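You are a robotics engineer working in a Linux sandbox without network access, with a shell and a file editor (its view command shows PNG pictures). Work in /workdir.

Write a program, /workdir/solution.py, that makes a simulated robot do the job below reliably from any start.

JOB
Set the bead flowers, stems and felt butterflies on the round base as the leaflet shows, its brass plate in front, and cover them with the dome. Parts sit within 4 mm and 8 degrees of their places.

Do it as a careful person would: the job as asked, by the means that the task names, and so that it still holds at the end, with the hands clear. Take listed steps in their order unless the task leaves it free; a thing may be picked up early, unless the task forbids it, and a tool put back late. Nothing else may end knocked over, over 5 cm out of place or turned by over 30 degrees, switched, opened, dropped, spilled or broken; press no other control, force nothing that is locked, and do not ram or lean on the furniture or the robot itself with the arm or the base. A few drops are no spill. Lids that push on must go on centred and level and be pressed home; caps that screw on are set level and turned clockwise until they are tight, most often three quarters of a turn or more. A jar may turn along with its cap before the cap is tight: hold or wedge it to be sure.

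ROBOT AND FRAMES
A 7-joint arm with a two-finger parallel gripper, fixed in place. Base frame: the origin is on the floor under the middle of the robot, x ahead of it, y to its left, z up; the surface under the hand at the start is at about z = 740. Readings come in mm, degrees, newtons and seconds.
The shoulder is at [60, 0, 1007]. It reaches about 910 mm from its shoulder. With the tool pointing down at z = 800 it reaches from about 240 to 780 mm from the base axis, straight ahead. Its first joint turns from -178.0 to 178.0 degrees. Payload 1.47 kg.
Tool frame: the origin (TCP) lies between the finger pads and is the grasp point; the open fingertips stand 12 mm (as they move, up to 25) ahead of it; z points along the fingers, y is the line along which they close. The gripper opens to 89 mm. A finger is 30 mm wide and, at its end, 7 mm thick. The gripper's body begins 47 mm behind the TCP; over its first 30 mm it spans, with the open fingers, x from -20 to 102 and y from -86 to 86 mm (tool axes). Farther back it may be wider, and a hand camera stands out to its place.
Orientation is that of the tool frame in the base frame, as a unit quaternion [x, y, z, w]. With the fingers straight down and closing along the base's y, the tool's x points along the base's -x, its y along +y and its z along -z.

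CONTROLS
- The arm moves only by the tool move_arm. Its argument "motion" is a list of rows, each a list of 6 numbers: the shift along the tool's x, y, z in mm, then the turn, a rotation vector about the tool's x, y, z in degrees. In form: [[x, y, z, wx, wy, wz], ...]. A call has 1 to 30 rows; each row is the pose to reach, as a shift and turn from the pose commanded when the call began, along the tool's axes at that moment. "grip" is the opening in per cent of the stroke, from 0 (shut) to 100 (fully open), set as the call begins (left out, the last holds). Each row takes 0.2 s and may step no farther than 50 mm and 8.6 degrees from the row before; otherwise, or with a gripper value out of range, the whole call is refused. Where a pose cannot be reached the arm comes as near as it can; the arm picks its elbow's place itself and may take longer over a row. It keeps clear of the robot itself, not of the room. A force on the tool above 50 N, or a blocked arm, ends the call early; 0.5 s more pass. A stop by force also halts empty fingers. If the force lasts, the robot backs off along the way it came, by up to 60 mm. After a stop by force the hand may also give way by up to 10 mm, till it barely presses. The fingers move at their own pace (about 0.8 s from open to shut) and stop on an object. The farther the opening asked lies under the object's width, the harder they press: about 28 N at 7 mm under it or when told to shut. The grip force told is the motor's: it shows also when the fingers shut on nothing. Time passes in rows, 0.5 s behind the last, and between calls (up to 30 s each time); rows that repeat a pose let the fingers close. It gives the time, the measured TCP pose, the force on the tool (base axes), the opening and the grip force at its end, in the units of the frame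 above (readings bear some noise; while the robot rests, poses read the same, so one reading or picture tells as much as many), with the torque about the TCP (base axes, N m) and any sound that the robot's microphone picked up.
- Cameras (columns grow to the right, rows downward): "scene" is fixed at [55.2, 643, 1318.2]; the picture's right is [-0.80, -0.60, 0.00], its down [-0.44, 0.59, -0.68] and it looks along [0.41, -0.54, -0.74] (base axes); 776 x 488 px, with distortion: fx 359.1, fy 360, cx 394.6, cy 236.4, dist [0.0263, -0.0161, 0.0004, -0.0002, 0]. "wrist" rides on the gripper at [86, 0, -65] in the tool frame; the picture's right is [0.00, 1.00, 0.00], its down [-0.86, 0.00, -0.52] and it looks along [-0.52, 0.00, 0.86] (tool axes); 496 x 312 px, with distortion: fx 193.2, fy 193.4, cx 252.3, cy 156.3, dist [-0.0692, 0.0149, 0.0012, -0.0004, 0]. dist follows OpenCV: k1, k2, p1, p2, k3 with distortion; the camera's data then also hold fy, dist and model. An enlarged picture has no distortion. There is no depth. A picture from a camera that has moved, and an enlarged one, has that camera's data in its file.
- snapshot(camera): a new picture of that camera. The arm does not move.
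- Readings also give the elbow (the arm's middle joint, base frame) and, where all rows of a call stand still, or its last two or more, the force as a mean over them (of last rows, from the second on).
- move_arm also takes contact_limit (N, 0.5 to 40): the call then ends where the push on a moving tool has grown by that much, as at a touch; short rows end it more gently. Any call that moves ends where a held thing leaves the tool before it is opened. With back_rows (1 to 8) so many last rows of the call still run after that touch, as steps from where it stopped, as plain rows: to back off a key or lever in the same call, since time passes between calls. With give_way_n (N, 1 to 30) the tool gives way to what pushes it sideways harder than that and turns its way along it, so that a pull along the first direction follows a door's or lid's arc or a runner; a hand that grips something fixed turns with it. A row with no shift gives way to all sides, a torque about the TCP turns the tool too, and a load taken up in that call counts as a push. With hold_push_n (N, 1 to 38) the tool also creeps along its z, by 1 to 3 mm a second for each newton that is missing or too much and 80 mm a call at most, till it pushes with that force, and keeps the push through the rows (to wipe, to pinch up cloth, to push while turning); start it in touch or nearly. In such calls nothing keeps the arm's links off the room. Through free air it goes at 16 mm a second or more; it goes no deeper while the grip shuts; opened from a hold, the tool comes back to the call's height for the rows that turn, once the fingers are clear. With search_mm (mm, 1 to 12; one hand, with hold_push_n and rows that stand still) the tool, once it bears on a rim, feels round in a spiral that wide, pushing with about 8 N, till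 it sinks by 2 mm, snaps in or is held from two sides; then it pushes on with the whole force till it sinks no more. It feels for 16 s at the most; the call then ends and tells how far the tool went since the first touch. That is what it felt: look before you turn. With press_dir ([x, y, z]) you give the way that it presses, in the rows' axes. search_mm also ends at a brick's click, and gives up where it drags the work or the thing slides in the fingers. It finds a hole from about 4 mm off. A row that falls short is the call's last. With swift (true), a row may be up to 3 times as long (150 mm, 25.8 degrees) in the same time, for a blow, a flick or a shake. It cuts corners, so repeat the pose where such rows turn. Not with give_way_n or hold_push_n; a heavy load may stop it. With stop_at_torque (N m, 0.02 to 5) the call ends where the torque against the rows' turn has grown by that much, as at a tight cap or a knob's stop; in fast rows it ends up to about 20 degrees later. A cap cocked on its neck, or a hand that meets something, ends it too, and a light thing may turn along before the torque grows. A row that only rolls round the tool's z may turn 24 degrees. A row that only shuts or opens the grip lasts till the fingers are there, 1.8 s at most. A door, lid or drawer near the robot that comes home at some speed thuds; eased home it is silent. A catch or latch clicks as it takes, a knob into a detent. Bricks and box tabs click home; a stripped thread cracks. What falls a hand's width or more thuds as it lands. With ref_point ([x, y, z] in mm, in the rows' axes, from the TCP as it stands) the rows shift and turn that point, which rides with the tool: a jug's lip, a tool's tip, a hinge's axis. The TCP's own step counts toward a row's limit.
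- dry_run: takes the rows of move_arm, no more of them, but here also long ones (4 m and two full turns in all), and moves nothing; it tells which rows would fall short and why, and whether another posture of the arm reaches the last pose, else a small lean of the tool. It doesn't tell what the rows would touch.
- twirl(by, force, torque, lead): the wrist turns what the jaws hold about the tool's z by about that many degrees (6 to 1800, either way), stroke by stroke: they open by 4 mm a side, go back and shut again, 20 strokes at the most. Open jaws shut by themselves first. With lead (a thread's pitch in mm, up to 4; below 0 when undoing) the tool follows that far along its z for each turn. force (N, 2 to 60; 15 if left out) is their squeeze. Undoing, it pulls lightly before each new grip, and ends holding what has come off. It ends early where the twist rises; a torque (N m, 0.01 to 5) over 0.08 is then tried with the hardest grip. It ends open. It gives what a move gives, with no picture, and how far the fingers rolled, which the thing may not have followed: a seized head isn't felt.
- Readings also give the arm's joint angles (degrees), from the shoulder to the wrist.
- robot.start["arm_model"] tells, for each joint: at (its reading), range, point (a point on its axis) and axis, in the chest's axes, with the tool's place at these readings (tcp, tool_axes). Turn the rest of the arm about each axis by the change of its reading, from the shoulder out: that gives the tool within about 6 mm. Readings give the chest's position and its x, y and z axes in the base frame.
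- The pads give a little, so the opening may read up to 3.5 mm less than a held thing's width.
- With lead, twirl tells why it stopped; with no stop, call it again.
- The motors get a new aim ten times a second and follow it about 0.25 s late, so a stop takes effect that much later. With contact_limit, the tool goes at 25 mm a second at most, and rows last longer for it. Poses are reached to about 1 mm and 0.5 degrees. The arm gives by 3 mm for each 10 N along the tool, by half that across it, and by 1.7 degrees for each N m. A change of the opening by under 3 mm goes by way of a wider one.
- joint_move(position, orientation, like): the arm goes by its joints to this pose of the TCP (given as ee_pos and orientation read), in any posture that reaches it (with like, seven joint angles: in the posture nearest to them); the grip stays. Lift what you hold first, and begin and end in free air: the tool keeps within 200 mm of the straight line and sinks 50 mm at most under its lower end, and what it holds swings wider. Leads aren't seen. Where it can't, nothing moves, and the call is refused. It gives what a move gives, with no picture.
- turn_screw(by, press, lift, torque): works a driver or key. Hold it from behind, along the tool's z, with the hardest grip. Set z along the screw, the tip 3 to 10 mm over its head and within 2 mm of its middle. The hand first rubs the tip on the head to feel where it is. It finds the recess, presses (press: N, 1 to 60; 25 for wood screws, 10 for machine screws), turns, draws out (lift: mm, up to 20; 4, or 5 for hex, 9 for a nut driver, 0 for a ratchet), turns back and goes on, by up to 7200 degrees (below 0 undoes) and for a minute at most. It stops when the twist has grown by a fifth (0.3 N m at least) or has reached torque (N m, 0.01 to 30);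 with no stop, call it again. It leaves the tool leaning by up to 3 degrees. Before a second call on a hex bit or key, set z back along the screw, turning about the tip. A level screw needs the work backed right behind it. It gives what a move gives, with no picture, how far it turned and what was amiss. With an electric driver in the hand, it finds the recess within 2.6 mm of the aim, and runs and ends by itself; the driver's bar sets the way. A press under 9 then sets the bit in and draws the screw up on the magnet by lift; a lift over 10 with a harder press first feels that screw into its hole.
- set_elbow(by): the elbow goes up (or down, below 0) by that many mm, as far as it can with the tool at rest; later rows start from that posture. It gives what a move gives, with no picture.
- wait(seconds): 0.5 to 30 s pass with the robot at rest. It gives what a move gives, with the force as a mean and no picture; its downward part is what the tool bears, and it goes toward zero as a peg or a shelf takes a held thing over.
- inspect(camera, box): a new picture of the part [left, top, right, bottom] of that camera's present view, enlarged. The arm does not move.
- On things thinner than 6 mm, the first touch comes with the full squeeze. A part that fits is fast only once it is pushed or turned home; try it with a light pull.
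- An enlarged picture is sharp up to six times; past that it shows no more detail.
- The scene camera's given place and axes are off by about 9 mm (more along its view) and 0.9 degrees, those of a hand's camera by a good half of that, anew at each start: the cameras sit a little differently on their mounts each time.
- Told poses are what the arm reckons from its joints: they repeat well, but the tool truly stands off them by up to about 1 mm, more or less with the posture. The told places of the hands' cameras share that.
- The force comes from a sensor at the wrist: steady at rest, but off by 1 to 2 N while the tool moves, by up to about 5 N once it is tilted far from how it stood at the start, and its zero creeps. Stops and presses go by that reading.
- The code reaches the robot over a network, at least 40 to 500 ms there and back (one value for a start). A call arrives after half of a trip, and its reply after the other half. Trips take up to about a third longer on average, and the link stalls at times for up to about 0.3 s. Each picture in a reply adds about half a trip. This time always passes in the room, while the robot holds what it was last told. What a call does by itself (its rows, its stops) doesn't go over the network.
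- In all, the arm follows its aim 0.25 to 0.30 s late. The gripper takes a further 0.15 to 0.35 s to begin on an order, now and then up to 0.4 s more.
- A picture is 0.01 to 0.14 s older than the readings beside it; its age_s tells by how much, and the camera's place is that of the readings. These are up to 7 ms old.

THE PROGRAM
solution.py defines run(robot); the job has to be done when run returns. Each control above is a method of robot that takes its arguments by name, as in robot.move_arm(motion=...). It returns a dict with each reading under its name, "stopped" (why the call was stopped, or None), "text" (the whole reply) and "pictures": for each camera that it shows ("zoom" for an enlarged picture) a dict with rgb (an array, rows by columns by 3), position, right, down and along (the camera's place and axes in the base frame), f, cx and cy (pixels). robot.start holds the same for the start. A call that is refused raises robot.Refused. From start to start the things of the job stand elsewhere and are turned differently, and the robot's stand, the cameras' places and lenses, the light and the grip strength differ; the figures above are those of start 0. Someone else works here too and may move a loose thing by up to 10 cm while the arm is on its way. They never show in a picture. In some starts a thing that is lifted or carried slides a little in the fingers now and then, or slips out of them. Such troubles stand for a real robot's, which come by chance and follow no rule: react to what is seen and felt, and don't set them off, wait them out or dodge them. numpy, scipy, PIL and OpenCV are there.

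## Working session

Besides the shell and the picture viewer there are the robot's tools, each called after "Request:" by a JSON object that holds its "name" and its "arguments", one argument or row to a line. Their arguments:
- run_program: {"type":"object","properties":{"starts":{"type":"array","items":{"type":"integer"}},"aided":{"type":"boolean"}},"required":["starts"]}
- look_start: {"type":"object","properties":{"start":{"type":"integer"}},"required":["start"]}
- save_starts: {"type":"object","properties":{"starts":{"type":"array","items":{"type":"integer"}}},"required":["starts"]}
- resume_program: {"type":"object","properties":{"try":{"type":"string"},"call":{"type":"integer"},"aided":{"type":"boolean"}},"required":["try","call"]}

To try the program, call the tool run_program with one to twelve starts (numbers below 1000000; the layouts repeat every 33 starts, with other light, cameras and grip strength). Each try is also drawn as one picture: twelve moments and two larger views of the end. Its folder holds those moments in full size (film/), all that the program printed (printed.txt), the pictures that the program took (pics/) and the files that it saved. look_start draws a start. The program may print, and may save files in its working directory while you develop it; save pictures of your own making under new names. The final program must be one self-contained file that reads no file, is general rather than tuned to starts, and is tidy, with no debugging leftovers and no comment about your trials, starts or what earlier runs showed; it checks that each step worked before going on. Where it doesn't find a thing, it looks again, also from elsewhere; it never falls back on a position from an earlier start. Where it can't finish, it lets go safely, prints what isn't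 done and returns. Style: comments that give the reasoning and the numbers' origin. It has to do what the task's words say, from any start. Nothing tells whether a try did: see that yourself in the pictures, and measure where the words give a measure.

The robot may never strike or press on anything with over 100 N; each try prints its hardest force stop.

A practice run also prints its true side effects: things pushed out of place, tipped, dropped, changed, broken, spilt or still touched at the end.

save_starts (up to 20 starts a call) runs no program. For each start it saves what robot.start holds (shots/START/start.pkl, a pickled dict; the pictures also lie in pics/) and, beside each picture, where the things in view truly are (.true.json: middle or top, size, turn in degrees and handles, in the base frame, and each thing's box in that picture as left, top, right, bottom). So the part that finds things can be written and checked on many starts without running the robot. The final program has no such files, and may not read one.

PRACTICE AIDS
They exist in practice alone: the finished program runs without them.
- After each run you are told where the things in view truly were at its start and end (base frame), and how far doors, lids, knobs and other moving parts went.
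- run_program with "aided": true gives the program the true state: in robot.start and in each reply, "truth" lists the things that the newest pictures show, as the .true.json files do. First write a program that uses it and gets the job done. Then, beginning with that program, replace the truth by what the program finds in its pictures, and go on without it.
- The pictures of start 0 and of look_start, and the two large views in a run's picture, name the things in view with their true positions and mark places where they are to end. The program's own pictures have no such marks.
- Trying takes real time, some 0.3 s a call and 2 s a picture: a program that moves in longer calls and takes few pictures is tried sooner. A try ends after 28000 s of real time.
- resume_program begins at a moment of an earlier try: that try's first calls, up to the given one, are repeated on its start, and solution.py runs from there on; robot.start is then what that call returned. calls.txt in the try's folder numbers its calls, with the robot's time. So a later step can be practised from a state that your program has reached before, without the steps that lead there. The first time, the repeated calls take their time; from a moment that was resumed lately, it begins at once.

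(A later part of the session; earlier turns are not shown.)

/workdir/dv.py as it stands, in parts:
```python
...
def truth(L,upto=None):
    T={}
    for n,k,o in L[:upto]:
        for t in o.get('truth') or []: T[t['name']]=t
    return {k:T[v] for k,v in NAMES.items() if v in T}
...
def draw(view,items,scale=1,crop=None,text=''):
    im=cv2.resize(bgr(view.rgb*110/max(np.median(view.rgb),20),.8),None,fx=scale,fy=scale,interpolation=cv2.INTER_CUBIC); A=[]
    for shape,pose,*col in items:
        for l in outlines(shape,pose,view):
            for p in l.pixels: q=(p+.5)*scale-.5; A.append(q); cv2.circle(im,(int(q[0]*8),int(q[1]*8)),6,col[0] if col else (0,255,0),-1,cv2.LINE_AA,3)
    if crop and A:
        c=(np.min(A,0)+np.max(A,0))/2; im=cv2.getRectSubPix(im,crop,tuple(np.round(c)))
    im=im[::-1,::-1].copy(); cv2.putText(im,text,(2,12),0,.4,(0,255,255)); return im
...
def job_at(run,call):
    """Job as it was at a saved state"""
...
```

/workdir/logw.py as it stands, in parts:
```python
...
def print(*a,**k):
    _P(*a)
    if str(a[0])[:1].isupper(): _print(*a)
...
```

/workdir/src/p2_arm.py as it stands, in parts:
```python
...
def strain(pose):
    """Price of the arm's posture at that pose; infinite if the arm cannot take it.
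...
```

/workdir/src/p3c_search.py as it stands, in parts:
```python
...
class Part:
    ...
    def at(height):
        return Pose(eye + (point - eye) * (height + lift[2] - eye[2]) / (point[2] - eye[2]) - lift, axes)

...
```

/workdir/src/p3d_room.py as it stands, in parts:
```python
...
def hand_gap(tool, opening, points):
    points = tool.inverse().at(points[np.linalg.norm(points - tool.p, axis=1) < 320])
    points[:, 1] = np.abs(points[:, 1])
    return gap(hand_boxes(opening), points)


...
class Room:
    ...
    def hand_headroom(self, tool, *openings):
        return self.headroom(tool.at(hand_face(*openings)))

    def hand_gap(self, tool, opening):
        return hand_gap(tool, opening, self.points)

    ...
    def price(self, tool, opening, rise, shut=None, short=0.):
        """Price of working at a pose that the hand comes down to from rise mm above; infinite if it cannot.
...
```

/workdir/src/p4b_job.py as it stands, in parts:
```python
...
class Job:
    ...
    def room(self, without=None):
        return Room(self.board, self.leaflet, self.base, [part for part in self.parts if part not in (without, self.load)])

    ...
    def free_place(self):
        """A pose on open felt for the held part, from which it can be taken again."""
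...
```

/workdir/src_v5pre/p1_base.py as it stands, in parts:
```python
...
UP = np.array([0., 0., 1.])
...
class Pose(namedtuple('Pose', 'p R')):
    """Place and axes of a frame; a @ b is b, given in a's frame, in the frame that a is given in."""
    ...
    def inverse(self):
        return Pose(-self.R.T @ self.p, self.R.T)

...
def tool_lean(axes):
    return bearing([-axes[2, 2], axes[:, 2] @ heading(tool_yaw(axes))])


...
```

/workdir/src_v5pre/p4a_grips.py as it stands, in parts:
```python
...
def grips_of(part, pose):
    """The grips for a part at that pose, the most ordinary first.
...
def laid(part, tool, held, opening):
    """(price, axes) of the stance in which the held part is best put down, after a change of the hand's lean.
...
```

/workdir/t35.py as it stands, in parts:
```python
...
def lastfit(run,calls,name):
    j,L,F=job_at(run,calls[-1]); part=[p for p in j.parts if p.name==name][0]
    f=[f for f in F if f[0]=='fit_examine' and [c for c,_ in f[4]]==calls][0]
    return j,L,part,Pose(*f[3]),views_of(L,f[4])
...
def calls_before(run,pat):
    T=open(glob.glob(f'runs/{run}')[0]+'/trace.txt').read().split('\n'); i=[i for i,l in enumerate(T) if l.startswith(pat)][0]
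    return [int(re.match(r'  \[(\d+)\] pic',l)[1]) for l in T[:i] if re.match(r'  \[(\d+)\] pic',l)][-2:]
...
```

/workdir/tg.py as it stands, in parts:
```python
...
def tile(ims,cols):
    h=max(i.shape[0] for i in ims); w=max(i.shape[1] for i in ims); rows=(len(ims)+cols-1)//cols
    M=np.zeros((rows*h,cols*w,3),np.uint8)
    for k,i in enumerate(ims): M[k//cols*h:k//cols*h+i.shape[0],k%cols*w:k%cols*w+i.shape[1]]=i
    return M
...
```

```bash
cd /workdir && cat > t42.py <<'E'
from t35 import *
from collections import Counter
run,name,pat='023_start77','orange','examine the orange butterfly [0.78 0.77]'
calls=calls_before(run,pat); j,L,part,pose,views=lastfit(run,calls,name); part.pose=pose; j.load=None; room=j.room(part)
print(j.board.inverse().at(pose.p).round(), pose.tilt, j.board.inverse().at(j.leaflet.p).round(), truth(L,calls[-1]).get(name))
print([(p.name,j.board.inverse().at(p.pose.p).round()) for p in j.parts if not p.done], j.board.inverse().at(j.base.p).round())
C=Counter()
for grip in grips_of(part,pose):
    tool=pose@grip.tool
    if strain(tool)==np.inf: r='reach'
    elif .8-room.hand_headroom(tool,grip.hold.opening,grip.hold.width)>1.5: r='floor'
    elif room.price(tool,grip.hold.opening,30,grip.hold.width,1.5)==np.inf: r='gap'
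    elif hand_gap(grip.tool,grip.hold.width+3,part.body)<0: r='self'
    else: r='ok'
    C[grip.hold.width,r]+=1
print(sorted(C.items()))
cv2.imwrite('m.png',tile([draw(v,[(part.shape,pose)],1) for v in views],2))
E
python t42.py; ls runs/023_start77/ runs/023_start77/film | head -40
```

```text
[-169.   72.   34.] 175.61395077899604 [ 47. 181. -10.] {'name': 'orange felt butterfly', 'centre': [380.0, 655.0, 765.0], 'size': [62.0, 48.0, 34.0], 'yaw': -92.0, 'tilt': 175, 'foot_top_z': [746.0, 785.0]}
[('orange', array([-169.,   72.,   34.])), ('blue', array([-229.,   -0.,   15.])), ('purple', array([-175.,  104.,   15.])), ('dome', array([239.,  54.,   1.]))] [-0. 48. 31.]
[((13.6, 'floor'), 4), ((13.6, 'gap'), 126), ((13.6, 'reach'), 210), ((46.8, 'floor'), 120), ((46.8, 'reach'), 220), ((50.5, 'floor'), 66), ((50.5, 'reach'), 104), ((61.5, 'floor'), 78), ((61.5, 'reach'), 92)]
runs/023_start77/:
calls.txt
film
film.png
fits.pkl
log.pkl
pics
printed.txt
solution.py
states.pkl
trace.txt

runs/023_start77/film:
00_0s.png
01_83s.png
02_173s.png
03_278s.png
04_438s.png
05_674s.png
06_1024s.png
07_1294s.png
08_1640s.png
09_2031s.png
10_2802s.png
11_3257s.png
```

View /workdir/m.png

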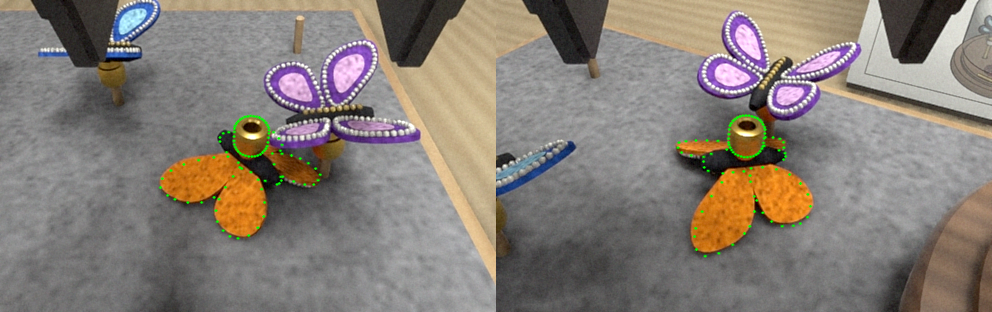

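```bash
cd /workdir && cat > t43.py <<'E'
from t35 import *
from collections import Counter
j,L,F=job_at('023_start74',690); part=j.load; print(part,j.hold, j.arm.pose.p.round(), tool_lean(j.arm.pose.R))
pr,axes=laid(part,j.arm.pose,j.held,j.hold.width); print(pr,Pose(0*UP,axes).tilt, tool_lean((Pose(0*UP,axes)@j.held.inverse()).R))
t0=time.time()
try: print(j.free_place().p)
except Trouble as e: print(e)
print(time.time()-t0)
E
python t43.py; sed -n 1,75p src/p2_arm.py; for r in 75 76; do grep -v '^  \[' runs/023_start$r/trace.txt | grep -i "butterfly" | grep -v "^review\|^held\|^enter\|^seat\|^check\|^survey" | cut -c1-130; echo; done | head -190
```

```text
the purple butterfly Hold(point=array([  0. , -13. ,  30.5]), width=50.5, depth=5, offset=0, lean=0, spins=(90, 270)) [409. 600. 815.] -26.521100679655053
2.837150387981289 0.0 -77.02279340052249
there is no free place for the purple butterfly
0.26190614700317383


# ---------------------------------------------------------------------------------- arm

# From the arm model: the shoulder's place, the lengths from joint to joint, the angle between the forearm's
# axis and that line, and the way from the wrist joint to the TCP across and along the tool.
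SHOULDER = vec(60, 0, 1007)
UPPER_ARM, FOREARM, FOREARM_KINK, WRIST_ACROSS, WRIST_ALONG = 297.6, 351.2, 12.75, 76., 247.
FULL_REACH = UPPER_ARM + FOREARM - 12  # a little short of the stretched arm
OPEN = 88.8

# The distance from shoulder to wrist joint, the last joint's angle, and how far the hand points under the forearm.
Posture = namedtuple('Posture', 'reach roll bend')


def outward(point):
    return bearing(point - SHOULDER)


def posture(pose):
    """How the arm stands for that pose with its elbow straight up.

    The wrist joint lies beside the tool's axis, toward the forearm, whose direction in turn follows from it.
    """
    along = pose.R[:, 2]
    flange = pose.p - WRIST_ALONG * along - SHOULDER
    across = unit(flange * [1, 1, 0])
    for _ in range(3):
        wrist = flange - WRIST_ACROSS * across
        reach, out = norm(wrist), unit(wrist * [1, 1, 0])
        corner = np.arccos(min((FOREARM ** 2 + reach ** 2 - UPPER_ARM ** 2) / (2 * FOREARM * reach), 1))
        pitch = np.arcsin(wrist[2] / reach) - corner - np.radians(FOREARM_KINK)
        forearm, under = np.cos(pitch) * out + np.sin(pitch) * UP, np.sin(pitch) * out - np.cos(pitch) * UP
        across = unit(forearm - (forearm @ along) * along)
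    return Posture(reach, -bearing(across @ pose.R), float(np.degrees(np.arcsin(np.clip(along @ under, -1, 1)))))


def strain(pose):
    """Price of the arm's posture at that pose; infinite if the arm cannot take it.

    Folded under 235 mm, the arm meets itself. Where the hand points along the forearm, the wrist flips over.
    The last joint ends at 175 degrees; the elbow makes up for more, which is the harder the nearer the hand is.
    """
    reach, roll, bend = posture(pose)
    if not 235 < reach < FULL_REACH or bend < -2:
        return np.inf
    return max(12 - bend, 0) / 3 + max(abs(roll) - 150, 0) / 30 * (1 + max(300 - reach, 0) / 20)


def reachable_at_all(point):
    return 230 < norm(point[:2]) and norm((point - SHOULDER)[:2]) < 880


def drawn_in(pose):
    """The pose, brought toward the robot as far as the arm's length asks."""
    for _ in range(8):
        excess = posture(pose).reach - FULL_REACH
        if excess < 0:
            break
        pose = pose.shifted(-heading(outward(pose.p)) * (excess + 1))
    return pose


def erect(pose):
    return Pose(pose.p, tool_axes(tool_yaw(pose.R)))


class Arm:
    """Moves in the base frame, the grip in mm, and pictures with a corrected camera."""

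    def __init__(self, robot):
        self.robot = robot
        self.lens = robot.start['pictures']['wrist']
        self.mount_error = np.zeros(6)
        self.gains = np.ones(3)
== set_part the orange butterfly after call 466
examine the orange butterfly [0.65 0.82] [247.8 765.8 764.6] 1.9 -45.3
plan the orange butterfly 3.65
grip the orange butterfly 61.5 yaw 45 lean 28 own 26 [-7.  0. 13.]
beside the orange butterfly 0.8 [ 0.39  0.58 -0.35] 1.5
DROP the orange butterfly at [259. 762. 905.] board [-280.  108.  155.]
== set_part the orange butterfly after call 484
elsewhere the orange butterfly 0.7 [278.1 804.8 757. ] 54
examine the orange butterfly [0.83 0.8 ] [278.7 807.5 754.2] 53.2 -6.8
plan the orange butterfly inf
nudge the orange butterfly [-58. -16.   0.] 8.7 -75 -45
examine the orange butterfly [0.8  0.73] [247.3 800.2 755.6] 53.3 -22.3
plan the orange butterfly inf
nudge the orange butterfly [29. -8.  0.] 2.1 -105 -30
examine the orange butterfly [0.78 0.72] [249.8 801.4 754.7] 53.0 -20.3
plan the orange butterfly inf
nudge the orange butterfly [ 0. 30.  0.] 3.4 -150 -45
examine the orange butterfly [0.71 0.74] [242.4 814.8 755.3] 52.6 -24.9
plan the orange butterfly inf
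nudge the orange butterfly [ 21. -21.   0.] 9.5 -135 -60
examine the orange butterfly [0.82 0.75] [258.9 804.6 756.3] 53.7 -27.3
plan the orange butterfly inf
nudge the orange butterfly [-29.  -8.   0.] 4.5 -75 -45
examine the orange butterfly [0.66 0.65] [238.7 810.5 751.7] 51.9 -29.1
plan the orange butterfly inf
nudge the orange butterfly [ 21. -21.   0.] 11.2 -135 -60
Trouble: the orange butterfly cannot be taken so that it can be set
== set_part the orange butterfly after call 561
examine the orange butterfly [0.59 0.8 ] [253.6 797.9 755.3] 53.2 -32.1
plan the orange butterfly inf
nudge the orange butterfly [-29.  -8.   0.] 4.0 -75 -45
examine the orange butterfly [0.69 0.78] [231.5 803.6 755.4] 54.2 -30.7
plan the orange butterfly inf
nudge the orange butterfly [ 15. -26.   0.] 3.8 -120 -45
examine the orange butterfly [0.7  0.76] [234.4 800.8 756. ] 53.7 -30.4
plan the orange butterfly inf
nudge the orange butterfly [-39. -10.   0.] 6.5 -75 -45
examine the orange butterfly [0.63 0.62] [204.3 801.7 752.4] 62.1 -125.7
plan the orange butterfly inf
nudge the orange butterfly [-97.  26.   0.] 5.0 -135 -45
examine the orange butterfly [0.71 0.78] [172.6 815.7 747.7] 52.4 -66.8
plan the orange butterfly inf
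grip the orange butterfly 46.8 yaw -64 lean -36 own -88 [ 0.   0.  14.1]
beside the orange butterfly 0.82 [ 0.65  1.29 -1.06] 53.1
put down the orange butterfly [570. 201. 754.] 28 -20.7
examine the orange butterfly [0.85 0.81] [568.8 203.8 755.9] 54.2 -64.6
plan the orange butterfly inf
grip the orange butterfly 46.8 yaw -62 lean -18 own -72 [ 0.   0.  14.1]
beside the orange butterfly 0.85 [-0.08 -0.17 -0.23] 54.2
put down the orange butterfly [104. 680. 751.] 0 2.8
Trouble: the orange butterfly cannot be taken so that it can be set
== set_part the orange butterfly after call 654
examine the orange butterfly [0.83 0.84] [102.1 676.9 750.4] 0.5 -153.3
plan the orange butterfly 5.21
grip the orange butterfly 61.5 yaw -63 lean 10 own 10 [-7.  0. 13.]
beside the orange butterfly 0.81 [ 0.3   0.19 -0.02] 0.8
examine the orange butterfly [0.85 0.86] [427.1 482.6 805.4] 0.6 -45.9
== set_part the blue butterfly after call 686
examine the blue butterfly [0.84 0.83] [216.1 648.4 764.1] 0.4 -47.1
plan the blue butterfly 2.59
grip the blue butterfly 61.5 yaw 43 lean 22 own 22 [-7.  0. 13.]
beside the blue butterfly 0.8 [-0.23  0.22  0.12] 0.9
DROP the blue butterfly at [245. 637. 846.] board [-201.   10.   96.]
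== set_part the blue butterfly after call 704
elsewhere the blue butterfly 0.76 [259.6 660.1 757.1] 55
examine the blue butterfly [0.82 0.82] [261.  660.8 755.3] 54.9 -30.8
plan the blue butterfly inf
grip the blue butterfly 46.8 yaw -28 lean 0 own -55 [ 0.   0.  14.1]
beside the blue butterfly 0.85 [0.01 0.05 0.42] 54.9
put down the blue butterfly [251. 573. 751.] 0 -10.4
examine the blue butterfly [0.86 0.86] [253.  568.8 750.3] 0.5 177.7
plan the blue butterfly 3.03
grip the blue butterfly 61.5 yaw -92 lean 22 own 22 [-7.  0. 13.]
beside the blue butterfly 0.8 [ 0.1   0.   -0.24] 0.7
examine the blue butterfly [0.85 0.81] [378.2 535.  829.5] 2.1 -45.7
grip the blue butterfly 61.5 yaw 44 lean 28 own 30 [-7.  0. 13.]
beside the blue butterfly 0.79 [-0.22  0.21 -0.18] 1.9
examine the blue butterfly [0.89 0.88] [375.9 534.4 829.7] 1.0 -45.8
== set_part the purple butterfly after call 770
examine the purple butterfly [0.83 0.82] [329.  683.8 764.4] 0.9 -45.3
plan the purple butterfly 3.55
grip the purple butterfly 61.5 yaw 45 lean 22 own 21 [-7.  0. 13.]
beside the purple butterfly 0.78 [-0.01  0.09 -0.  ] 1.1
DROP the purple butterfly at [364. 647. 885.] board [-125.  102.  135.]
== set_part the purple butterfly after call 794
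elsewhere the purple butterfly 0.36 [357.4 662.5 771.9] 52
elsewhere the purple butterfly 0.74 [386.2 683.4 756.9] 54
examine the purple butterfly [0.85 0.77] [385.  682.9 756.9] 54.8 -18.9
plan the purple butterfly inf
nudge the purple butterfly [-16. -58.   0.] 4.3 -165 -45
examine the purple butterfly [0.85 0.78] [383.6 681.4 756. ] 54.2 -15.7
plan the purple butterfly inf
nudge the purple butterfly [ 15. -26.   0.] 3.1 30 30
examine the purple butterfly [0.48 0.85] [389.  677.5 756.3] 53.9 -16.1
plan the purple butterfly inf
nudge the purple butterfly [-15.  26.   0.] 3.3 -180 -45
examine the purple butterfly [0.81 0.73] [385.7 699.7 756.2] 54.4 -19.2
plan the purple butterfly inf
nudge the purple butterfly [-77.  21.   0.] 2.2 -105 -15
examine the purple butterfly [0.81 0.56] [377.8 702.3 756.7] 54.2 -19.8
plan the purple butterfly inf
nudge the purple butterfly [29. -8.  0.] 2.1 -105 -15
examine the purple butterfly [0.84 0.75] [382.7 704.  754.6] 53.7 -16.0
plan the purple butterfly inf
nudge the purple butterfly [-15.  26.   0.] 1.3 30 15
Trouble: the purple butterfly cannot be taken so that it can be set
== set_part the purple butterfly after call 881
examine the purple butterfly [0.55 0.79] [369.9 709.3 755.7] 53.8 -36.7
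plan the purple butterfly inf
nudge the purple butterfly [-110.    0.    0.] 4.8 -150 -30
examine the purple butterfly [0.6  0.75] [369.8 709.4 755.7] 53.7 -36.8
plan the purple butterfly inf
nudge the purple butterfly [-21.  21.   0.] 2.2 -135 -30
examine the purple butterfly [0.59 0.75] [363.2 712.3 755.8] 53.9 -46.7
plan the purple butterfly inf
nudge the purple butterfly [29. -8.  0.] 1.7 -105 -15
examine the purple butterfly [0.58 0.62] [370.3 719.1 756.5] 54.7 -36.8
plan the purple butterfly inf
Trouble: the hand has no room to take the purple butterfly
== set_part the purple butterfly after call 929
examine the purple butterfly [0.59 0.61] [371.  720.3 755.7] 53.8 -36.1
plan the purple butterfly inf
nudge the purple butterfly [ 18. -68.   0.] 6.0 75 30
elsewhere the purple butterfly 0.5 [370.3 712.4 756.7] 54
examine the purple butterfly [0.55 0.58] [371.1 713.5 756.1] 54.5 -39.9
plan the purple butterfly inf
nudge the purple butterfly [-97. -26.   0.] 6.6 -255 30
elsewhere the purple butterfly 0.73 [278.2 734.5 785.4] 177
examine the purple butterfly [0.74 0.79] [276.8 735.6 784.3] 174.7 165.7
plan the purple butterfly inf
grip the purple butterfly 13.6 yaw 82 lean 30 own -155 [-0.  0. 21.]
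beside the purple butterfly 0.81 [ 0.1   0.3  -0.63] 174.5
put down the purple butterfly [131. 673. 778.] 95 -10.4
examine the purple butterfly [0.87 0.85] [121.1 669.5 755.3] 52.7 -68.5
plan the purple butterfly inf
grip the purple butterfly 50.5 yaw -158 lean 0 own -53 [-0.   0.  17.5]
beside the purple butterfly 0.88 [-0.08 -0.04 -0.02] 52.6
put down the purple butterfly [189. 721. 751.] 0 -14.7
examine the purple butterfly [0.89 0.82] [190.7 721.6 750.5] 0.6 -68.7
plan the purple butterfly 3.23
grip the purple butterfly 61.5 yaw 21 lean 22 own 21 [-7.  0. 13.]
beside the purple butterfly 0.76 [-0.3   0.26 -0.29] 0.6
examine the purple butterfly [0.87 0.88] [430.1 537.  854.2] 0.7 -46.1

== set_part the orange butterfly after call 355
examine the orange butterfly [0.88 0.85] [212.7 657.2 763.3] 0.3 -45.2
plan the orange butterfly 4.46
grip the orange butterfly 61.5 yaw 45 lean 22 own 22 [-7.  0. 13.]
beside the orange butterfly 0.82 [-0.11  0.13  0.03] 0.5
DROP the orange butterfly at [218. 663. 853.] board [-289.  113.  103.]
== set_part the orange butterfly after call 374
elsewhere the orange butterfly 0.58 [246.  693.8 757.5] 57
examine the orange butterfly [0.8  0.86] [245.7 693.  756.3] 70.5 41.0
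plan the orange butterfly inf
grip the orange butterfly 46.8 yaw -144 lean 0 own -70 [ 0.   0.  14.1]
beside the orange butterfly 0.86 [-0.03 -0.18 -0.22] 70.5
put down the orange butterfly [110. 612. 751.] 0 -0.9
examine the orange butterfly [0.87 0.83] [111.2 612.1 749.2] 0.5 5.9
plan the orange butterfly 4.66
grip the orange butterfly 61.5 yaw -264 lean 22 own 22 [-7.  0. 13.]
beside the orange butterfly 0.77 [0.03 0.06 0.44] 0.2
examine the orange butterfly [0.84 0.86] [391.6 375.3 804.1] 0.3 -45.5
== set_part the blue butterfly after call 425
examine the blue butterfly [0.86 0.85] [180.7 540.  763.3] 0.3 -45.0
plan the blue butterfly 3.88
grip the blue butterfly 61.5 yaw 45 lean 22 own 22 [-7.  0. 13.]
beside the blue butterfly 0.78 [0.01 0.09 0.24] 0.2
DROP the blue butterfly at [255. 497. 868.] board [-146.   22.  118.]
== set_part the blue butterfly after call 444
examine the blue butterfly [0.38 0.39] [256.  532.2 782.7] 165.0 43.8
plan the blue butterfly inf
grip the blue butterfly 13.6 yaw -197 lean 18 own -149 [ 0.  0. 21.]
Trouble: the fingers met something beside the blue butterfly
== set_part the blue butterfly after call 454
elsewhere the blue butterfly 0.64 [274.8 528.6 756.2] 53
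examine the blue butterfly [0.69 0.88] [275.4 528.8 754.5] 53.6 -27.1
plan the blue butterfly inf
grip the blue butterfly 46.8 yaw -25 lean 24 own -30 [10.5  0.  20.1]
beside the blue butterfly 0.86 [ 0.01 -0.02 -0.13] 53.6
put down the blue butterfly [152. 612. 751.] 0 -12.9
examine the blue butterfly [0.85 0.85] [151.8 612.1 749.3] 0.1 -144.6
plan the blue butterfly 3.11
grip the blue butterfly 61.5 yaw -55 lean 22 own 22 [-7.  0. 13.]
beside the blue butterfly 0.84 [0.16 0.11 0.12] 0.7
examine the blue butterfly [0.88 0.85] [341.1 428.  828.6] 1.3 -44.7
grip the blue butterfly 61.5 yaw 45 lean 22 own 23 [-7.  0. 13.]
beside the blue butterfly 0.78 [-0.03  0.06 -0.26] 0.9
examine the blue butterfly [0.89 0.88] [340.6 426.8 828.1] 0.3 -45.1
== set_part the purple butterfly after call 518
examine the purple butterfly [0.85 0.83] [294.1 576.1 763.6] 0.1 -45.1
```

```bash
cd /workdir && for r in 75 77; do awk '/^nudge/{print; c=8; next} c>0&&/contact_limit/{print substr($0,1,75) " ... " substr($0,length($0)-50)} {c--}' runs/023_start$r/trace.txt | head -64; echo; done | cut -c1-150; sed -n 75,213p src/p2_arm.py
```

```text
nudge the orange butterfly [-58. -16.   0.] 8.7 -75 -45
  [493] move 11 t=920.9 p=[297.4, 799.2, 779.8] F=[-0.3, -0.6, 0.2] w=0.0 j ... 0.0 j=[57, 77, 30, 47, 8, 25, -55] contact_limit=3 
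  [494] move 17 t=923.9 p=[261.9, 789.8, 780.5] F=[-0.1, -0.8, 0.0] w=0.0 j ... ies on the row's line, as far along as the tool got
nudge the orange butterfly [29. -8.  0.] 2.1 -105 -30
  [505] move 11 t=962.5 p=[195.2, 802.4, 782.3] F=[-0.2, -0.8, 0.0] w=0.0 j ... 0.0 j=[78, 68, 6, 53, -14, 30, 14] contact_limit=3 
  [506] move 10 t=964.2 p=[204.4, 800.4, 783.1] F=[-0.2, -0.5, 0.8] w=0.0 j ... ies on the row's line, as far along as the tool got
nudge the orange butterfly [ 0. 30.  0.] 3.4 -150 -45
  [517] move 11 t=1004.8 p=[217.9, 757.9, 779.8] F=[-0.2, -0.4, 0.3] w=0.0  ... 0 j=[98, 65, -22, 64, -34, 35, 88] contact_limit=3 
  [518] move 10 t=1007.5 p=[217.4, 788.4, 780.9] F=[-0.3, -0.2, 0.5] w=0.0  ... 0 j=[94, 74, -19, 45, -31, 43, 82] contact_limit=3 
nudge the orange butterfly [ 21. -21.   0.] 9.5 -135 -60
  [530] move 11 t=1051.6 p=[189.4, 833.4, 777.7] F=[-0.2, -0.4, 0.0] w=0.0  ... 0 j=[94, 80, -21, 41, -55, 30, 95] contact_limit=3 
  [531] move 10 t=1054.2 p=[210.9, 812.4, 777.3] F=[-0.8, -0.3, 0.6] w=0.0  ...  j=[96, 74, -25, 54, -60, 23, 104] contact_limit=3 
nudge the orange butterfly [-29.  -8.   0.] 4.5 -75 -45
  [544] move 11 t=1098.7 p=[278.4, 803.4, 782.4] F=[0.1, -0.8, 0.3] w=0.0 j ... 0 j=[49, 84, 52, 49, -31, 25, -36] contact_limit=3 
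  [545] move 10 t=1101.4 p=[249.7, 795.6, 782.3] F=[0.0, 0.0, 0.2] w=0.0 j= ... 0 j=[48, 79, 49, 59, -33, 20, -30] contact_limit=3 
nudge the orange butterfly [ 21. -21.   0.] 11.2 -135 -60
  [557] move 11 t=1136.3 p=[186.1, 828.8, 776.9] F=[-0.4, 0.0, 0.0] w=0.0 j ... 0 j=[112, 95, -70, 49, 27, 21, 61] contact_limit=3 
  [558] move 10 t=1138.9 p=[207.3, 807.7, 778.1] F=[-0.3, -0.2, 0.7] w=0.0  ... 0 j=[116, 93, -67, 60, 32, 15, 54] contact_limit=3 
nudge the orange butterfly [-29.  -8.   0.] 4.0 -75 -45
  [572] move 11 t=1178.0 p=[273.2, 797.2, 781.6] F=[-0.4, -0.3, -0.1] w=0.0 ... .0 j=[64, 71, 18, 53, 30, 24, -65] contact_limit=3 
  [573] move 10 t=1180.6 p=[245.0, 789.6, 781.5] F=[-0.1, -0.1, -0.1] w=0.0 ... .0 j=[65, 66, 17, 62, 34, 19, -68] contact_limit=3 
nudge the orange butterfly [ 15. -26.   0.] 3.8 -120 -45
  [584] move 11 t=1214.4 p=[185.7, 833.6, 780.5] F=[-0.2, -0.4, 0.2] w=0.0  ... 0.0 j=[98, 78, -31, 49, 9, 18, 33] contact_limit=3 
  [585] move 10 t=1216.3 p=[191.9, 821.4, 781.5] F=[-1.2, -0.8, 1.5] w=0.0  ... ies on the row's line, as far along as the tool got
nudge the orange butterfly [-39. -10.   0.] 6.5 -75 -45
  [596] move 11 t=1258.9 p=[254.5, 800.1, 781.6] F=[-0.3, -0.3, 0.2] w=0.0  ... .0 j=[56, 74, 34, 57, -2, 19, -47] contact_limit=3 
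  [597] move 12 t=1262.1 p=[215.9, 789.7, 781.4] F=[0.0, -0.8, 0.4] w=0.0 j ... .0 j=[56, 69, 33, 68, -2, 12, -44] contact_limit=3 
nudge the orange butterfly [-97.  26.   0.] 5.0 -135 -45
  [608] move 11 t=1296.4 p=[231.5, 790.3, 779.5] F=[-0.1, -0.3, 0.3] w=0.0  ... 0 j=[108, 78, -48, 61, 25, 21, 40] contact_limit=3 
  [609] move 27 t=1300.7 p=[173.0, 805.6, 780.6] F=[-0.2, -0.8, 0.3] w=0.0  ... ies on the row's line, as far along as the tool got
nudge the purple butterfly [-16. -58.   0.] 4.3 -165 -45
  [808] move 11 t=1704.8 p=[360.8, 720.1, 781.6] F=[-0.7, -0.5, 0.3] w=0.0  ... 0.0 j=[98, 76, -47, 58, 4, 37, 72] contact_limit=3 
  [809] move 17 t=1706.5 p=[358.2, 711.9, 782.4] F=[-0.5, -0.8, 0.4] w=0.0  ... ies on the row's line, as far along as the tool got
nudge the purple butterfly [ 15. -26.   0.] 3.1 30 30
  [822] move 11 t=1735.1 p=[334.6, 714.3, 781.7] F=[-0.8, -0.8, 0.3] w=0.0  ...  j=[73, 60, -1, 65, -33, 37, -114] contact_limit=3 
  [823] move 10 t=1737.6 p=[346.3, 693.0, 782.3] F=[-0.8, -1.3, 1.2] w=0.0  ... ies on the row's line, as far along as the tool got
nudge the purple butterfly [-15.  26.   0.] 3.3 -180 -45
  [834] move 11 t=1772.6 p=[379.4, 636.8, 781.4] F=[-0.7, -0.9, 0.4] w=0.0  ... .0 j=[106, 70, -52, 76, 4, 39, 82] contact_limit=3 
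  [835] move 10 t=1775.2 p=[364.1, 663.0, 782.0] F=[-0.7, -0.8, 0.2] w=0.0  ... .0 j=[104, 73, -51, 67, 4, 45, 83] contact_limit=3 
nudge the purple butterfly [-77.  21.   0.] 2.2 -105 -15
  [852] move 11 t=1818.4 p=[404.2, 686.9, 781.6] F=[-1.0, -0.6, -0.1] w=0.0 ... .0 j=[54, 68, 19, 48, -17, 52, -7] contact_limit=3 
  [853] move 22 t=1820.3 p=[388.7, 691.3, 781.5] F=[-0.9, -0.7, 0.0] w=0.0  ... ies on the row's line, as far along as the tool got
nudge the purple butterfly [29. -8.  0.] 2.1 -105 -15
  [867] move 11 t=1859.4 p=[324.2, 710.3, 781.5] F=[-0.6, -0.7, 0.1] w=0.0  ... 0.0 j=[62, 63, 13, 57, -13, 46, 0] contact_limit=3 
  [868] move 10 t=1861.5 p=[341.3, 705.6, 782.7] F=[-0.5, -0.6, 1.0] w=0.0  ... ies on the row's line, as far along as the tool got
nudge the purple butterfly [-15.  26.   0.] 1.3 30 15
  [877] move 11 t=1883.9 p=[381.7, 664.5, 778.9] F=[-0.5, -0.8, 0.0] w=0.0  ...  j=[53, 62, 25, 60, -38, 53, -126] contact_limit=3 
  [878] move 10 t=1887.3 p=[367.1, 690.4, 780.0] F=[-0.6, -0.8, 0.0] w=0.0  ...  j=[58, 68, 25, 48, -38, 58, -127] contact_limit=3 
nudge the purple butterfly [-110.    0.    0.] 4.8 -150 -30
  [892] move 11 t=1927.0 p=[421.9, 712.4, 792.3] F=[-0.7, -0.8, 0.1] w=0.0  ... ies on the row's line, as far along as the tool got
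nudge the purple butterfly [-21.  21.   0.] 2.2 -135 -30
  [906] move 11 t=1973.4 p=[369.3, 685.8, 782.5] F=[-0.7, -1.0, 0.1] w=0.0  ... .0 j=[70, 54, -4, 78, -22, 22, 42] contact_limit=3 
  [907] move 10 t=1975.4 p=[358.8, 696.9, 783.2] F=[-1.0, -0.8, 0.1] w=0.0  ... ies on the row's line, as far along as the tool got
nudge the purple butterfly [29. -8.  0.] 1.7 -105 -15
  [920] move 11 t=2021.4 p=[310.1, 727.9, 781.2] F=[-1.1, -0.9, 0.0] w=0.0  ... 0.0 j=[65, 67, 13, 48, -13, 51, 0] contact_limit=3 
  [921] move 10 t=2023.5 p=[327.1, 723.0, 781.2] F=[-0.7, -0.6, 0.1] w=0.0  ... ies on the row's line, as far along as the tool got
nudge the purple butterfly [ 18. -68.   0.] 6.0 75 30
  [935] move 11 t=2062.9 p=[337.2, 772.1, 788.5] F=[-0.7, -0.6, -0.3] w=0.0 ...  j=[55, 75, 35, 46, -43, 37, -170] contact_limit=3 
  [936] move 20 t=2066.1 p=[346.7, 736.2, 789.3] F=[-0.5, -1.3, 1.1] w=0.0  ... ies on the row's line, as far along as the tool got
nudge the purple butterfly [-97. -26.   0.] 6.6 -255 30
  [950] move 11 t=2107.0 p=[391.3, 719.8, 796.7] F=[-0.8, -0.8, 0.0] w=0.0  ... 0 j=[66, 68, -12, 47, 43, 49, 115] contact_limit=3 
  [951] move 27 t=2113.1 p=[293.8, 694.8, 796.9] F=[-0.7, -1.1, -0.2] w=0.0 ... 0 j=[75, 51, -10, 79, 47, 34, 110] contact_limit=3 

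nudge the orange butterfly [ 28. -28.   0.] 4.5 45 15
  [487] move 11 t=1182.6 p=[335.2, 686.6, 781.4] F=[0.4, 0.5, -0.2] w=0.0 j ...  j=[59, 59, 18, 64, -28, 47, -141] contact_limit=3 
  [488] move 12 t=1185.0 p=[347.9, 673.2, 782.3] F=[0.4, 0.4, 0.2] w=0.0 j= ... ies on the row's line, as far along as the tool got
nudge the orange butterfly [-21.  21.   0.] 8.2 -195 -45
  [500] move 11 t=1234.4 p=[411.9, 610.5, 791.2] F=[1.0, 0.5, 0.5] w=0.0 j= ... 0.0 j=[99, 71, -50, 65, 2, 55, 91] contact_limit=3 
  [501] move 10 t=1237.4 p=[391.1, 632.0, 790.9] F=[0.8, 0.2, 0.2] w=0.0 j= ... 0.0 j=[97, 74, -49, 56, 2, 60, 92] contact_limit=3 
nudge the orange butterfly [-21.  21.   0.] 7.8 -195 -45
  [514] move 11 t=1282.9 p=[411.8, 611.3, 791.7] F=[1.0, 0.6, 0.4] w=0.0 j= ...  j=[86, 63, -25, 64, -27, 58, 104] contact_limit=3 
  [515] move 10 t=1285.9 p=[391.1, 632.4, 792.0] F=[0.9, 0.3, 0.3] w=0.0 j= ...  j=[87, 67, -24, 56, -26, 63, 104] contact_limit=3 
nudge the orange butterfly [-21.  21.   0.] 7.6 -195 -45
  [527] move 11 t=1330.3 p=[412.1, 610.9, 791.6] F=[1.1, 0.4, 0.4] w=0.0 j= ...  j=[86, 62, -24, 64, -29, 58, 105] contact_limit=3 
  [528] move 10 t=1333.3 p=[390.8, 631.9, 791.3] F=[1.2, 0.5, 0.1] w=0.0 j= ...  j=[86, 66, -23, 56, -27, 63, 104] contact_limit=3 
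nudge the orange butterfly [-21.  21.   0.] 7.8 -195 -45
  [540] move 11 t=1373.4 p=[411.8, 610.6, 791.2] F=[0.9, 0.2, 0.1] w=0.0 j= ...  j=[85, 62, -23, 64, -30, 58, 105] contact_limit=3 
  [541] move 10 t=1376.4 p=[390.2, 631.8, 790.9] F=[0.7, 0.4, 0.1] w=0.0 j= ...  j=[86, 66, -22, 56, -28, 63, 105] contact_limit=3 
nudge the orange butterfly [-21.  21.   0.] 7.8 -195 -45
  [553] move 11 t=1420.0 p=[411.8, 611.2, 791.6] F=[0.8, 0.5, 0.3] w=0.0 j= ...  j=[84, 62, -22, 63, -30, 59, 105] contact_limit=3 
  [554] move 10 t=1423.0 p=[390.4, 632.1, 791.6] F=[1.0, 0.4, 0.5] w=0.0 j= ...  j=[85, 66, -21, 55, -29, 64, 105] contact_limit=3 
nudge the orange butterfly [-21.  21.   0.] 7.5 -195 -45
  [563] move 11 t=1459.3 p=[412.1, 610.5, 791.5] F=[0.8, 0.6, 0.3] w=0.0 j= ...  j=[86, 63, -25, 64, -28, 58, 104] contact_limit=3 
  [564] move 10 t=1462.2 p=[390.8, 631.8, 791.7] F=[0.9, 0.6, 0.3] w=0.0 j= ...  j=[86, 67, -24, 56, -26, 63, 104] contact_limit=3 
nudge the orange butterfly [-21.  21.   0.] 7.5 -195 -45
  [576] move 11 t=1504.1 p=[411.8, 610.3, 791.4] F=[0.5, 0.3, 0.1] w=0.0 j= ...  j=[85, 62, -23, 64, -29, 58, 105] contact_limit=3 
  [577] move 10 t=1507.2 p=[390.2, 632.3, 791.8] F=[0.6, 1.0, 0.5] w=0.0 j= ...  j=[86, 66, -22, 56, -27, 63, 104] contact_limit=3 
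nudge the orange butterfly [-21.  21.   0.] 7.7 -195 -45
  [589] move 11 t=1546.0 p=[412.0, 610.9, 791.7] F=[0.6, 0.6, 0.5] w=0.0 j= ...  j=[85, 62, -23, 64, -30, 59, 105] contact_limit=3 
  [590] move 10 t=1549.0 p=[390.5, 631.5, 791.3] F=[0.9, 0.4, 0.4] w=0.0 j= ...  j=[86, 66, -22, 56, -28, 64, 105] contact_limit=3 
nudge the orange butterfly [-21.  21.   0.] 7.5 -195 -45
  [602] move 11 t=1594.6 p=[412.0, 610.8, 792.0] F=[0.9, 0.4, 0.7] w=0.0 j= ...  j=[84, 62, -22, 64, -30, 59, 106] contact_limit=3 
  [603] move 10 t=1597.6 p=[390.3, 632.0, 791.5] F=[0.9, 0.3, 0.5] w=0.0 j= ...  j=[85, 66, -21, 56, -29, 64, 105] contact_limit=3 
nudge the orange butterfly [-21.  21.   0.] 7.5 -195 -45
  [615] move 11 t=1642.7 p=[412.0, 610.4, 792.0] F=[0.8, 0.5, 0.4] w=0.0 j= ...  j=[84, 62, -21, 64, -31, 59, 105] contact_limit=3 
  [616] move 10 t=1645.7 p=[390.1, 631.9, 791.3] F=[0.9, 0.3, 0.0] w=0.0 j= ...  j=[85, 66, -20, 55, -29, 64, 105] contact_limit=3 
nudge the orange butterfly [-21.  21.   0.] 7.6 -195 -45
  [628] move 11 t=1689.8 p=[411.7, 610.7, 791.4] F=[0.9, 0.5, 0.3] w=0.0 j= ...  j=[84, 62, -21, 64, -31, 59, 106] contact_limit=3 
  [629] move 10 t=1692.9 p=[390.0, 632.0, 791.0] F=[0.9, 0.2, 0.2] w=0.0 j= ...  j=[85, 66, -20, 56, -30, 64, 106] contact_limit=3 
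nudge the orange butterfly [-21.  21.   0.] 7.7 -195 -45
  [642] move 11 t=1738.3 p=[411.8, 611.0, 792.1] F=[1.1, 0.3, 0.3] w=0.0 j= ...  j=[84, 62, -22, 63, -30, 59, 106] contact_limit=3 
  [643] move 10 t=1741.3 p=[390.4, 632.6, 791.8] F=[1.4, 0.4, 0.0] w=0.0 j= ...  j=[85, 67, -21, 55, -29, 64, 105] contact_limit=3 
nudge the orange butterfly [-21.  21.   0.] 7.9 -195 -45
  [655] move 11 t=1786.6 p=[412.2, 611.3, 791.5] F=[1.0, 0.5, 0.6] w=0.0 j= ...  j=[84, 62, -21, 63, -31, 59, 106] contact_limit=3 
  [656] move 10 t=1789.7 p=[390.8, 632.1, 791.5] F=[1.1, 0.7, 0.4] w=0.0 j= ...  j=[85, 66, -20, 55, -30, 64, 105] contact_limit=3 
nudge the orange butterfly [-21.  21.   0.] 7.4 -195 -45
  [664] move 11 t=1824.6 p=[411.5, 610.8, 791.7] F=[0.6, 0.4, 0.4] w=0.0 j= ...  j=[84, 62, -22, 64, -30, 59, 106] contact_limit=3 
  [665] move 10 t=1827.6 p=[390.2, 631.8, 791.3] F=[1.2, 0.4, 0.2] w=0.0 j= ...  j=[85, 66, -21, 56, -29, 64, 105] contact_limit=3 
nudge the orange butterfly [-21.  21.   0.] 7.6 -195 -45
  [677] move 11 t=1867.5 p=[411.6, 610.8, 791.1] F=[0.9, 0.3, 0.3] w=0.0 j= ...  j=[84, 62, -21, 64, -31, 59, 106] contact_limit=3 
  [678] move 10 t=1870.5 p=[390.4, 631.9, 792.0] F=[0.8, 0.5, 0.2] w=0.0 j= ...  j=[85, 66, -20, 56, -30, 64, 105] contact_limit=3 
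nudge the orange butterfly [-21.  21.   0.] 7.8 -195 -45
  [690] move 11 t=1912.6 p=[412.1, 611.5, 792.0] F=[0.6, 0.4, 0.8] w=0.0 j= ...  j=[84, 62, -21, 63, -31, 59, 106] contact_limit=3 
  [691] move 10 t=1915.5 p=[391.0, 632.3, 791.8] F=[1.3, 0.3, 0.3] w=0.0 j= ...  j=[84, 66, -20, 55, -30, 64, 105] contact_limit=3 
nudge the orange butterfly [-21.  21.   0.] 7.8 -195 -45
  [703] move 11 t=1959.6 p=[412.1, 610.9, 791.8] F=[0.8, 0.7, 0.5] w=0.0 j= ...  j=[84, 62, -21, 63, -32, 59, 106] contact_limit=3 
  [704] move 10 t=1962.6 p=[390.6, 632.1, 791.4] F=[1.1, 0.1, 0.0] w=0.0 j= ...  j=[85, 66, -20, 55, -30, 64, 105] contact_limit=3 
nudge the orange butterfly [-21.  21.   0.] 7.7 -195 -45
  [717] move 11 t=2012.8 p=[412.1, 610.6, 791.3] F=[1.1, 0.2, 0.2] w=0.0 j= ...  j=[84, 62, -21, 64, -31, 59, 106] contact_limit=3 
  [718] move 10 t=2015.8 p=[390.5, 632.2, 791.8] F=[1.2, 0.3, 0.5] w=0.0 j= ...  j=[85, 66, -20, 56, -30, 64, 105] contact_limit=3 
nudge the orange butterfly [-21.  21.   0.] 7.5 -195 -45
  [730] move 11 t=2058.6 p=[412.1, 610.6, 791.2] F=[1.3, 0.3, 0.3] w=0.0 j= ...  j=[84, 62, -21, 63, -31, 59, 106] contact_limit=3 
  [731] move 10 t=2061.6 p=[390.7, 631.9, 791.9] F=[0.9, 0.3, 0.3] w=0.0 j= ...  j=[84, 66, -20, 55, -30, 64, 105] contact_limit=3 
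nudge the orange butterfly [-21.  21.   0.] 7.4 -195 -45
  [743] move 11 t=2105.9 p=[411.7, 610.1, 791.1] F=[0.9, 0.2, 0.7] w=0.0 j= ...  j=[84, 62, -21, 64, -32, 59, 106] contact_limit=3 
  [744] move 10 t=2109.0 p=[390.6, 631.6, 791.3] F=[1.2, 0.3, 0.5] w=0.0 j= ...  j=[85, 66, -20, 56, -30, 64, 106] contact_limit=3 
nudge the orange butterfly [-21.  21.   0.] 7.7 -195 -45

        self.gains = np.ones(3)
        self.most_roll = 190
        self.missed, self.stuck = [], False  # poses that the arm failed to reach, and whether it still stands so
        self._read(robot.start)

    def _read(self, reply, aim=None):
        self.opening = reply['gripper_width']
        self.force, self.torque = vec(reply['contact_force']), vec(reply['wrist_torque'])
        self.joints, self.elbow = vec(reply['joint angles']), vec(reply['elbow'])
        self.pose = Pose(vec(reply['ee_pos']), Rotation.from_quat(reply['orientation']).as_matrix())
        # Rows count from the commanded pose, so an aim that was reached beats the noisy reading.
        if aim and self.near(aim, 2):
            self.pose = aim
        return reply['stopped']

    def _call(self, control, aim=None, **arguments):
        try:
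            return self._read(getattr(self.robot, control)(**arguments), aim)
        except self.robot.Refused as refusal:
            raise Trouble(f'the arm refused a move: {refusal}') from None

    def near(self, pose, mm):
        return norm(pose.p - self.pose.p) < mm and norm(rotvec(pose.R.T @ self.pose.R)) < .6 * mm

    def send(self, poses, opening=None, **options):
        """One call with a row for each pose. Returns why it was stopped, or None."""
        back = self.pose.inverse()
        rows = [vec(q.p, rotvec(q.R)).tolist() for q in (back @ pose for pose in poses)]
        if opening is not None:
            options['grip'] = float(np.clip(100 * opening / OPEN, 0, 100))
        return self._call('move_arm', poses[-1], motion=rows, **options)

    def _swing(self, start, goal):
        """Turn about the vertical from start to goal, the way round that the last joint allows.

        Small moves may be made in touch with things, so they never go the long way round.
        """
        turn = wrap(tool_yaw(goal.R) - tool_yaw(start.R))
        now = self.joints[6] + wrap(posture(start).roll - self.joints[6])
        about = now - turn + wrap(outward(goal.p) - outward(start.p))
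        then = about + wrap(posture(goal).roll - about)
        small = abs(turn) < 10 and norm(goal.p - start.p) < 120
        return turn + 360 * np.sign(then) * (abs(then) > self.most_roll and not small)

    def _rows(self, start, goal, speed, turn_rate):
        """The rows of a straight move, cut into calls that each start and end softly."""
        swing = self._swing(start, goal)
        rest = rotvec(start.R.T @ rz(-swing) @ goal.R)
        angle = abs(swing) + norm(rest)
        # A row takes 0.2 s; one call takes 30 rows, two of which go to the soft start and end.
        rows = max(norm(goal.p - start.p) / (.2 * speed), angle / (.2 * turn_rate), 1)
        calls = int(np.ceil(max(rows / 26, angle / 170)))
        n = int(np.ceil(rows / calls)) + 2
        steps = np.minimum(np.minimum(np.arange(n), np.arange(n)[::-1]) * .34 + .33, 1) if n > 3 else np.ones(2)
        return [[drawn_in(Pose(start.p + s * (goal.p - start.p), rz(s * swing) @ start.R @ rot(s * rest)))
                 for s in (call + np.cumsum(steps) / steps.sum()) / calls] for call in range(calls)]

    def way(self, start, goal, speed=160., turn_rate=35.):
        """The calls of a straight move. A leaning hand that would swing past the forearm's line swings erect."""
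        calls, least = self._rows(start, goal, speed, turn_rate), min(posture(start).bend, posture(goal).bend, 12) - 4
        if abs(self._swing(start, goal)) < 30 or all(posture(pose).bend > least for rows in calls for pose in rows[::2]):
            return calls
        stops = [start, erect(start), erect(goal), goal]
        return [rows for a, b in zip(stops, stops[1:]) for rows in self._rows(a, b, speed, turn_rate)]

    def go(self, goal, speed=160., **options):
        """Straight move. Returns why it ended early, or None."""
        for poses in self.way(self.pose, goal, speed):
            stopped = self.send(poses, **options)
            if not stopped and not self.near(poses[-1], 4):
                self.rest()
                stopped = None if self.near(poses[-1], 4) else 'it fell short'
            if stopped and ('fell short' in stopped or 'blocked' in stopped):
                self.missed.append(goal)
                self.stuck = True
                if abs(self.joints[6]) > 173:
                    self.most_roll = 180  # the elbow does not make up enough here
            if stopped:
                return stopped
        return None

    def move(self, goal, **options):
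        """A move that has to arrive."""
        stopped = self.go(goal, **options)
        if stopped:
            raise Trouble(f'a move ended early ({stopped})')

    def by_joints(self, goal, like=None):
        """Goes by the joints; unless told other angles, into the posture with the elbow up and the wrist unflipped."""
        like = vec(outward(goal.p), 15, 0, 95, 0, 80, posture(goal).roll) if like is None else like
        self._call('joint_move', position=goal.p.tolist(), orientation=Rotation.from_matrix(goal.R).as_quat().tolist(),
                   like=like.tolist())

    def pose_at(self, joints):
        """The tool's pose at these joint angles, by the arm model."""
        start = self.robot.start
        model, pose = start['arm_model'], Pose(vec(start['chest position']), trued(np.transpose(start['chest axes'])))
        for angle, at, point, axis in zip(joints, model['at'], model['point'], model['axis']):
            pose = pose @ Pose(0 * UP, np.eye(3)).turned(rot((angle - at) * unit(vec(axis))), vec(point))
        return pose @ Pose(vec(model['tcp']), trued(np.transpose(model['tool_axes'])))

    def raise_elbow(self):
        """An elbow that has gone aside stays there by itself. It comes back up unless the last joint still needs it."""
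        aside = (self.elbow - SHOULDER) @ heading(outward(self.pose.p - WRIST_ALONG * self.pose.R[:, 2]) + 90)
        if abs(aside) > 50 and abs(posture(self.pose).roll) < 160:
            self._call('set_elbow', self.pose, by=300)

    def cramped(self):
        """Whether shoulder or wrist has flipped over, so that a joint will soon come to its end."""
        return bool((np.abs(self.joints[[0, 2, 4]]) > (150, 100, 110)).any() or self.joints[5] < 0)

    def grip(self, opening):
        """Opening 0 squeezes with the full force."""
        self.send([self.pose], opening)

    def rest(self):
        self._call('wait', self.pose, seconds=.5)

    def _view(self, picture):
        view = View(picture, self.mount_error, self.gains)
        # The camera's told pose is steadier than the TCP's. But each move misses anew by some 0.3 mm,
        # so only a part of this miss tells of the commanded pose.
        off, share = self.pose.inverse() @ view.tool, .35 if self.near(view.tool, 2) else 1
        self.pose = self.pose @ Pose(share * off.p, rot(share * rotvec(off.R)))
        return view

    def snapshot(self):
        return self._view(self.robot.snapshot(camera='wrist')['pictures']['wrist'])

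    def zoom(self, point, half):
        """Enlarged picture that shows half mm above and below the point."""
        eye = self.pose @ MOUNT
        wide = View(dict(self.lens, position=eye.p, right=eye.R[:, 0], down=eye.R[:, 1], along=eye.R[:, 2]),
                    self.mount_error)
        share = np.clip(2 * wide.f[1] * half / max(wide.depth(point), 1) / wide.size[1], 1 / 6, 1)
        reach = share * wide.size / 2
        middle = np.clip(wide.project(point), reach, wide.size - reach)
        box = [int(round(x)) for x in vec(middle - reach, middle + reach)]
        return self._view(self.robot.inspect(camera='wrist', box=box)['pictures']['zoom'])
```

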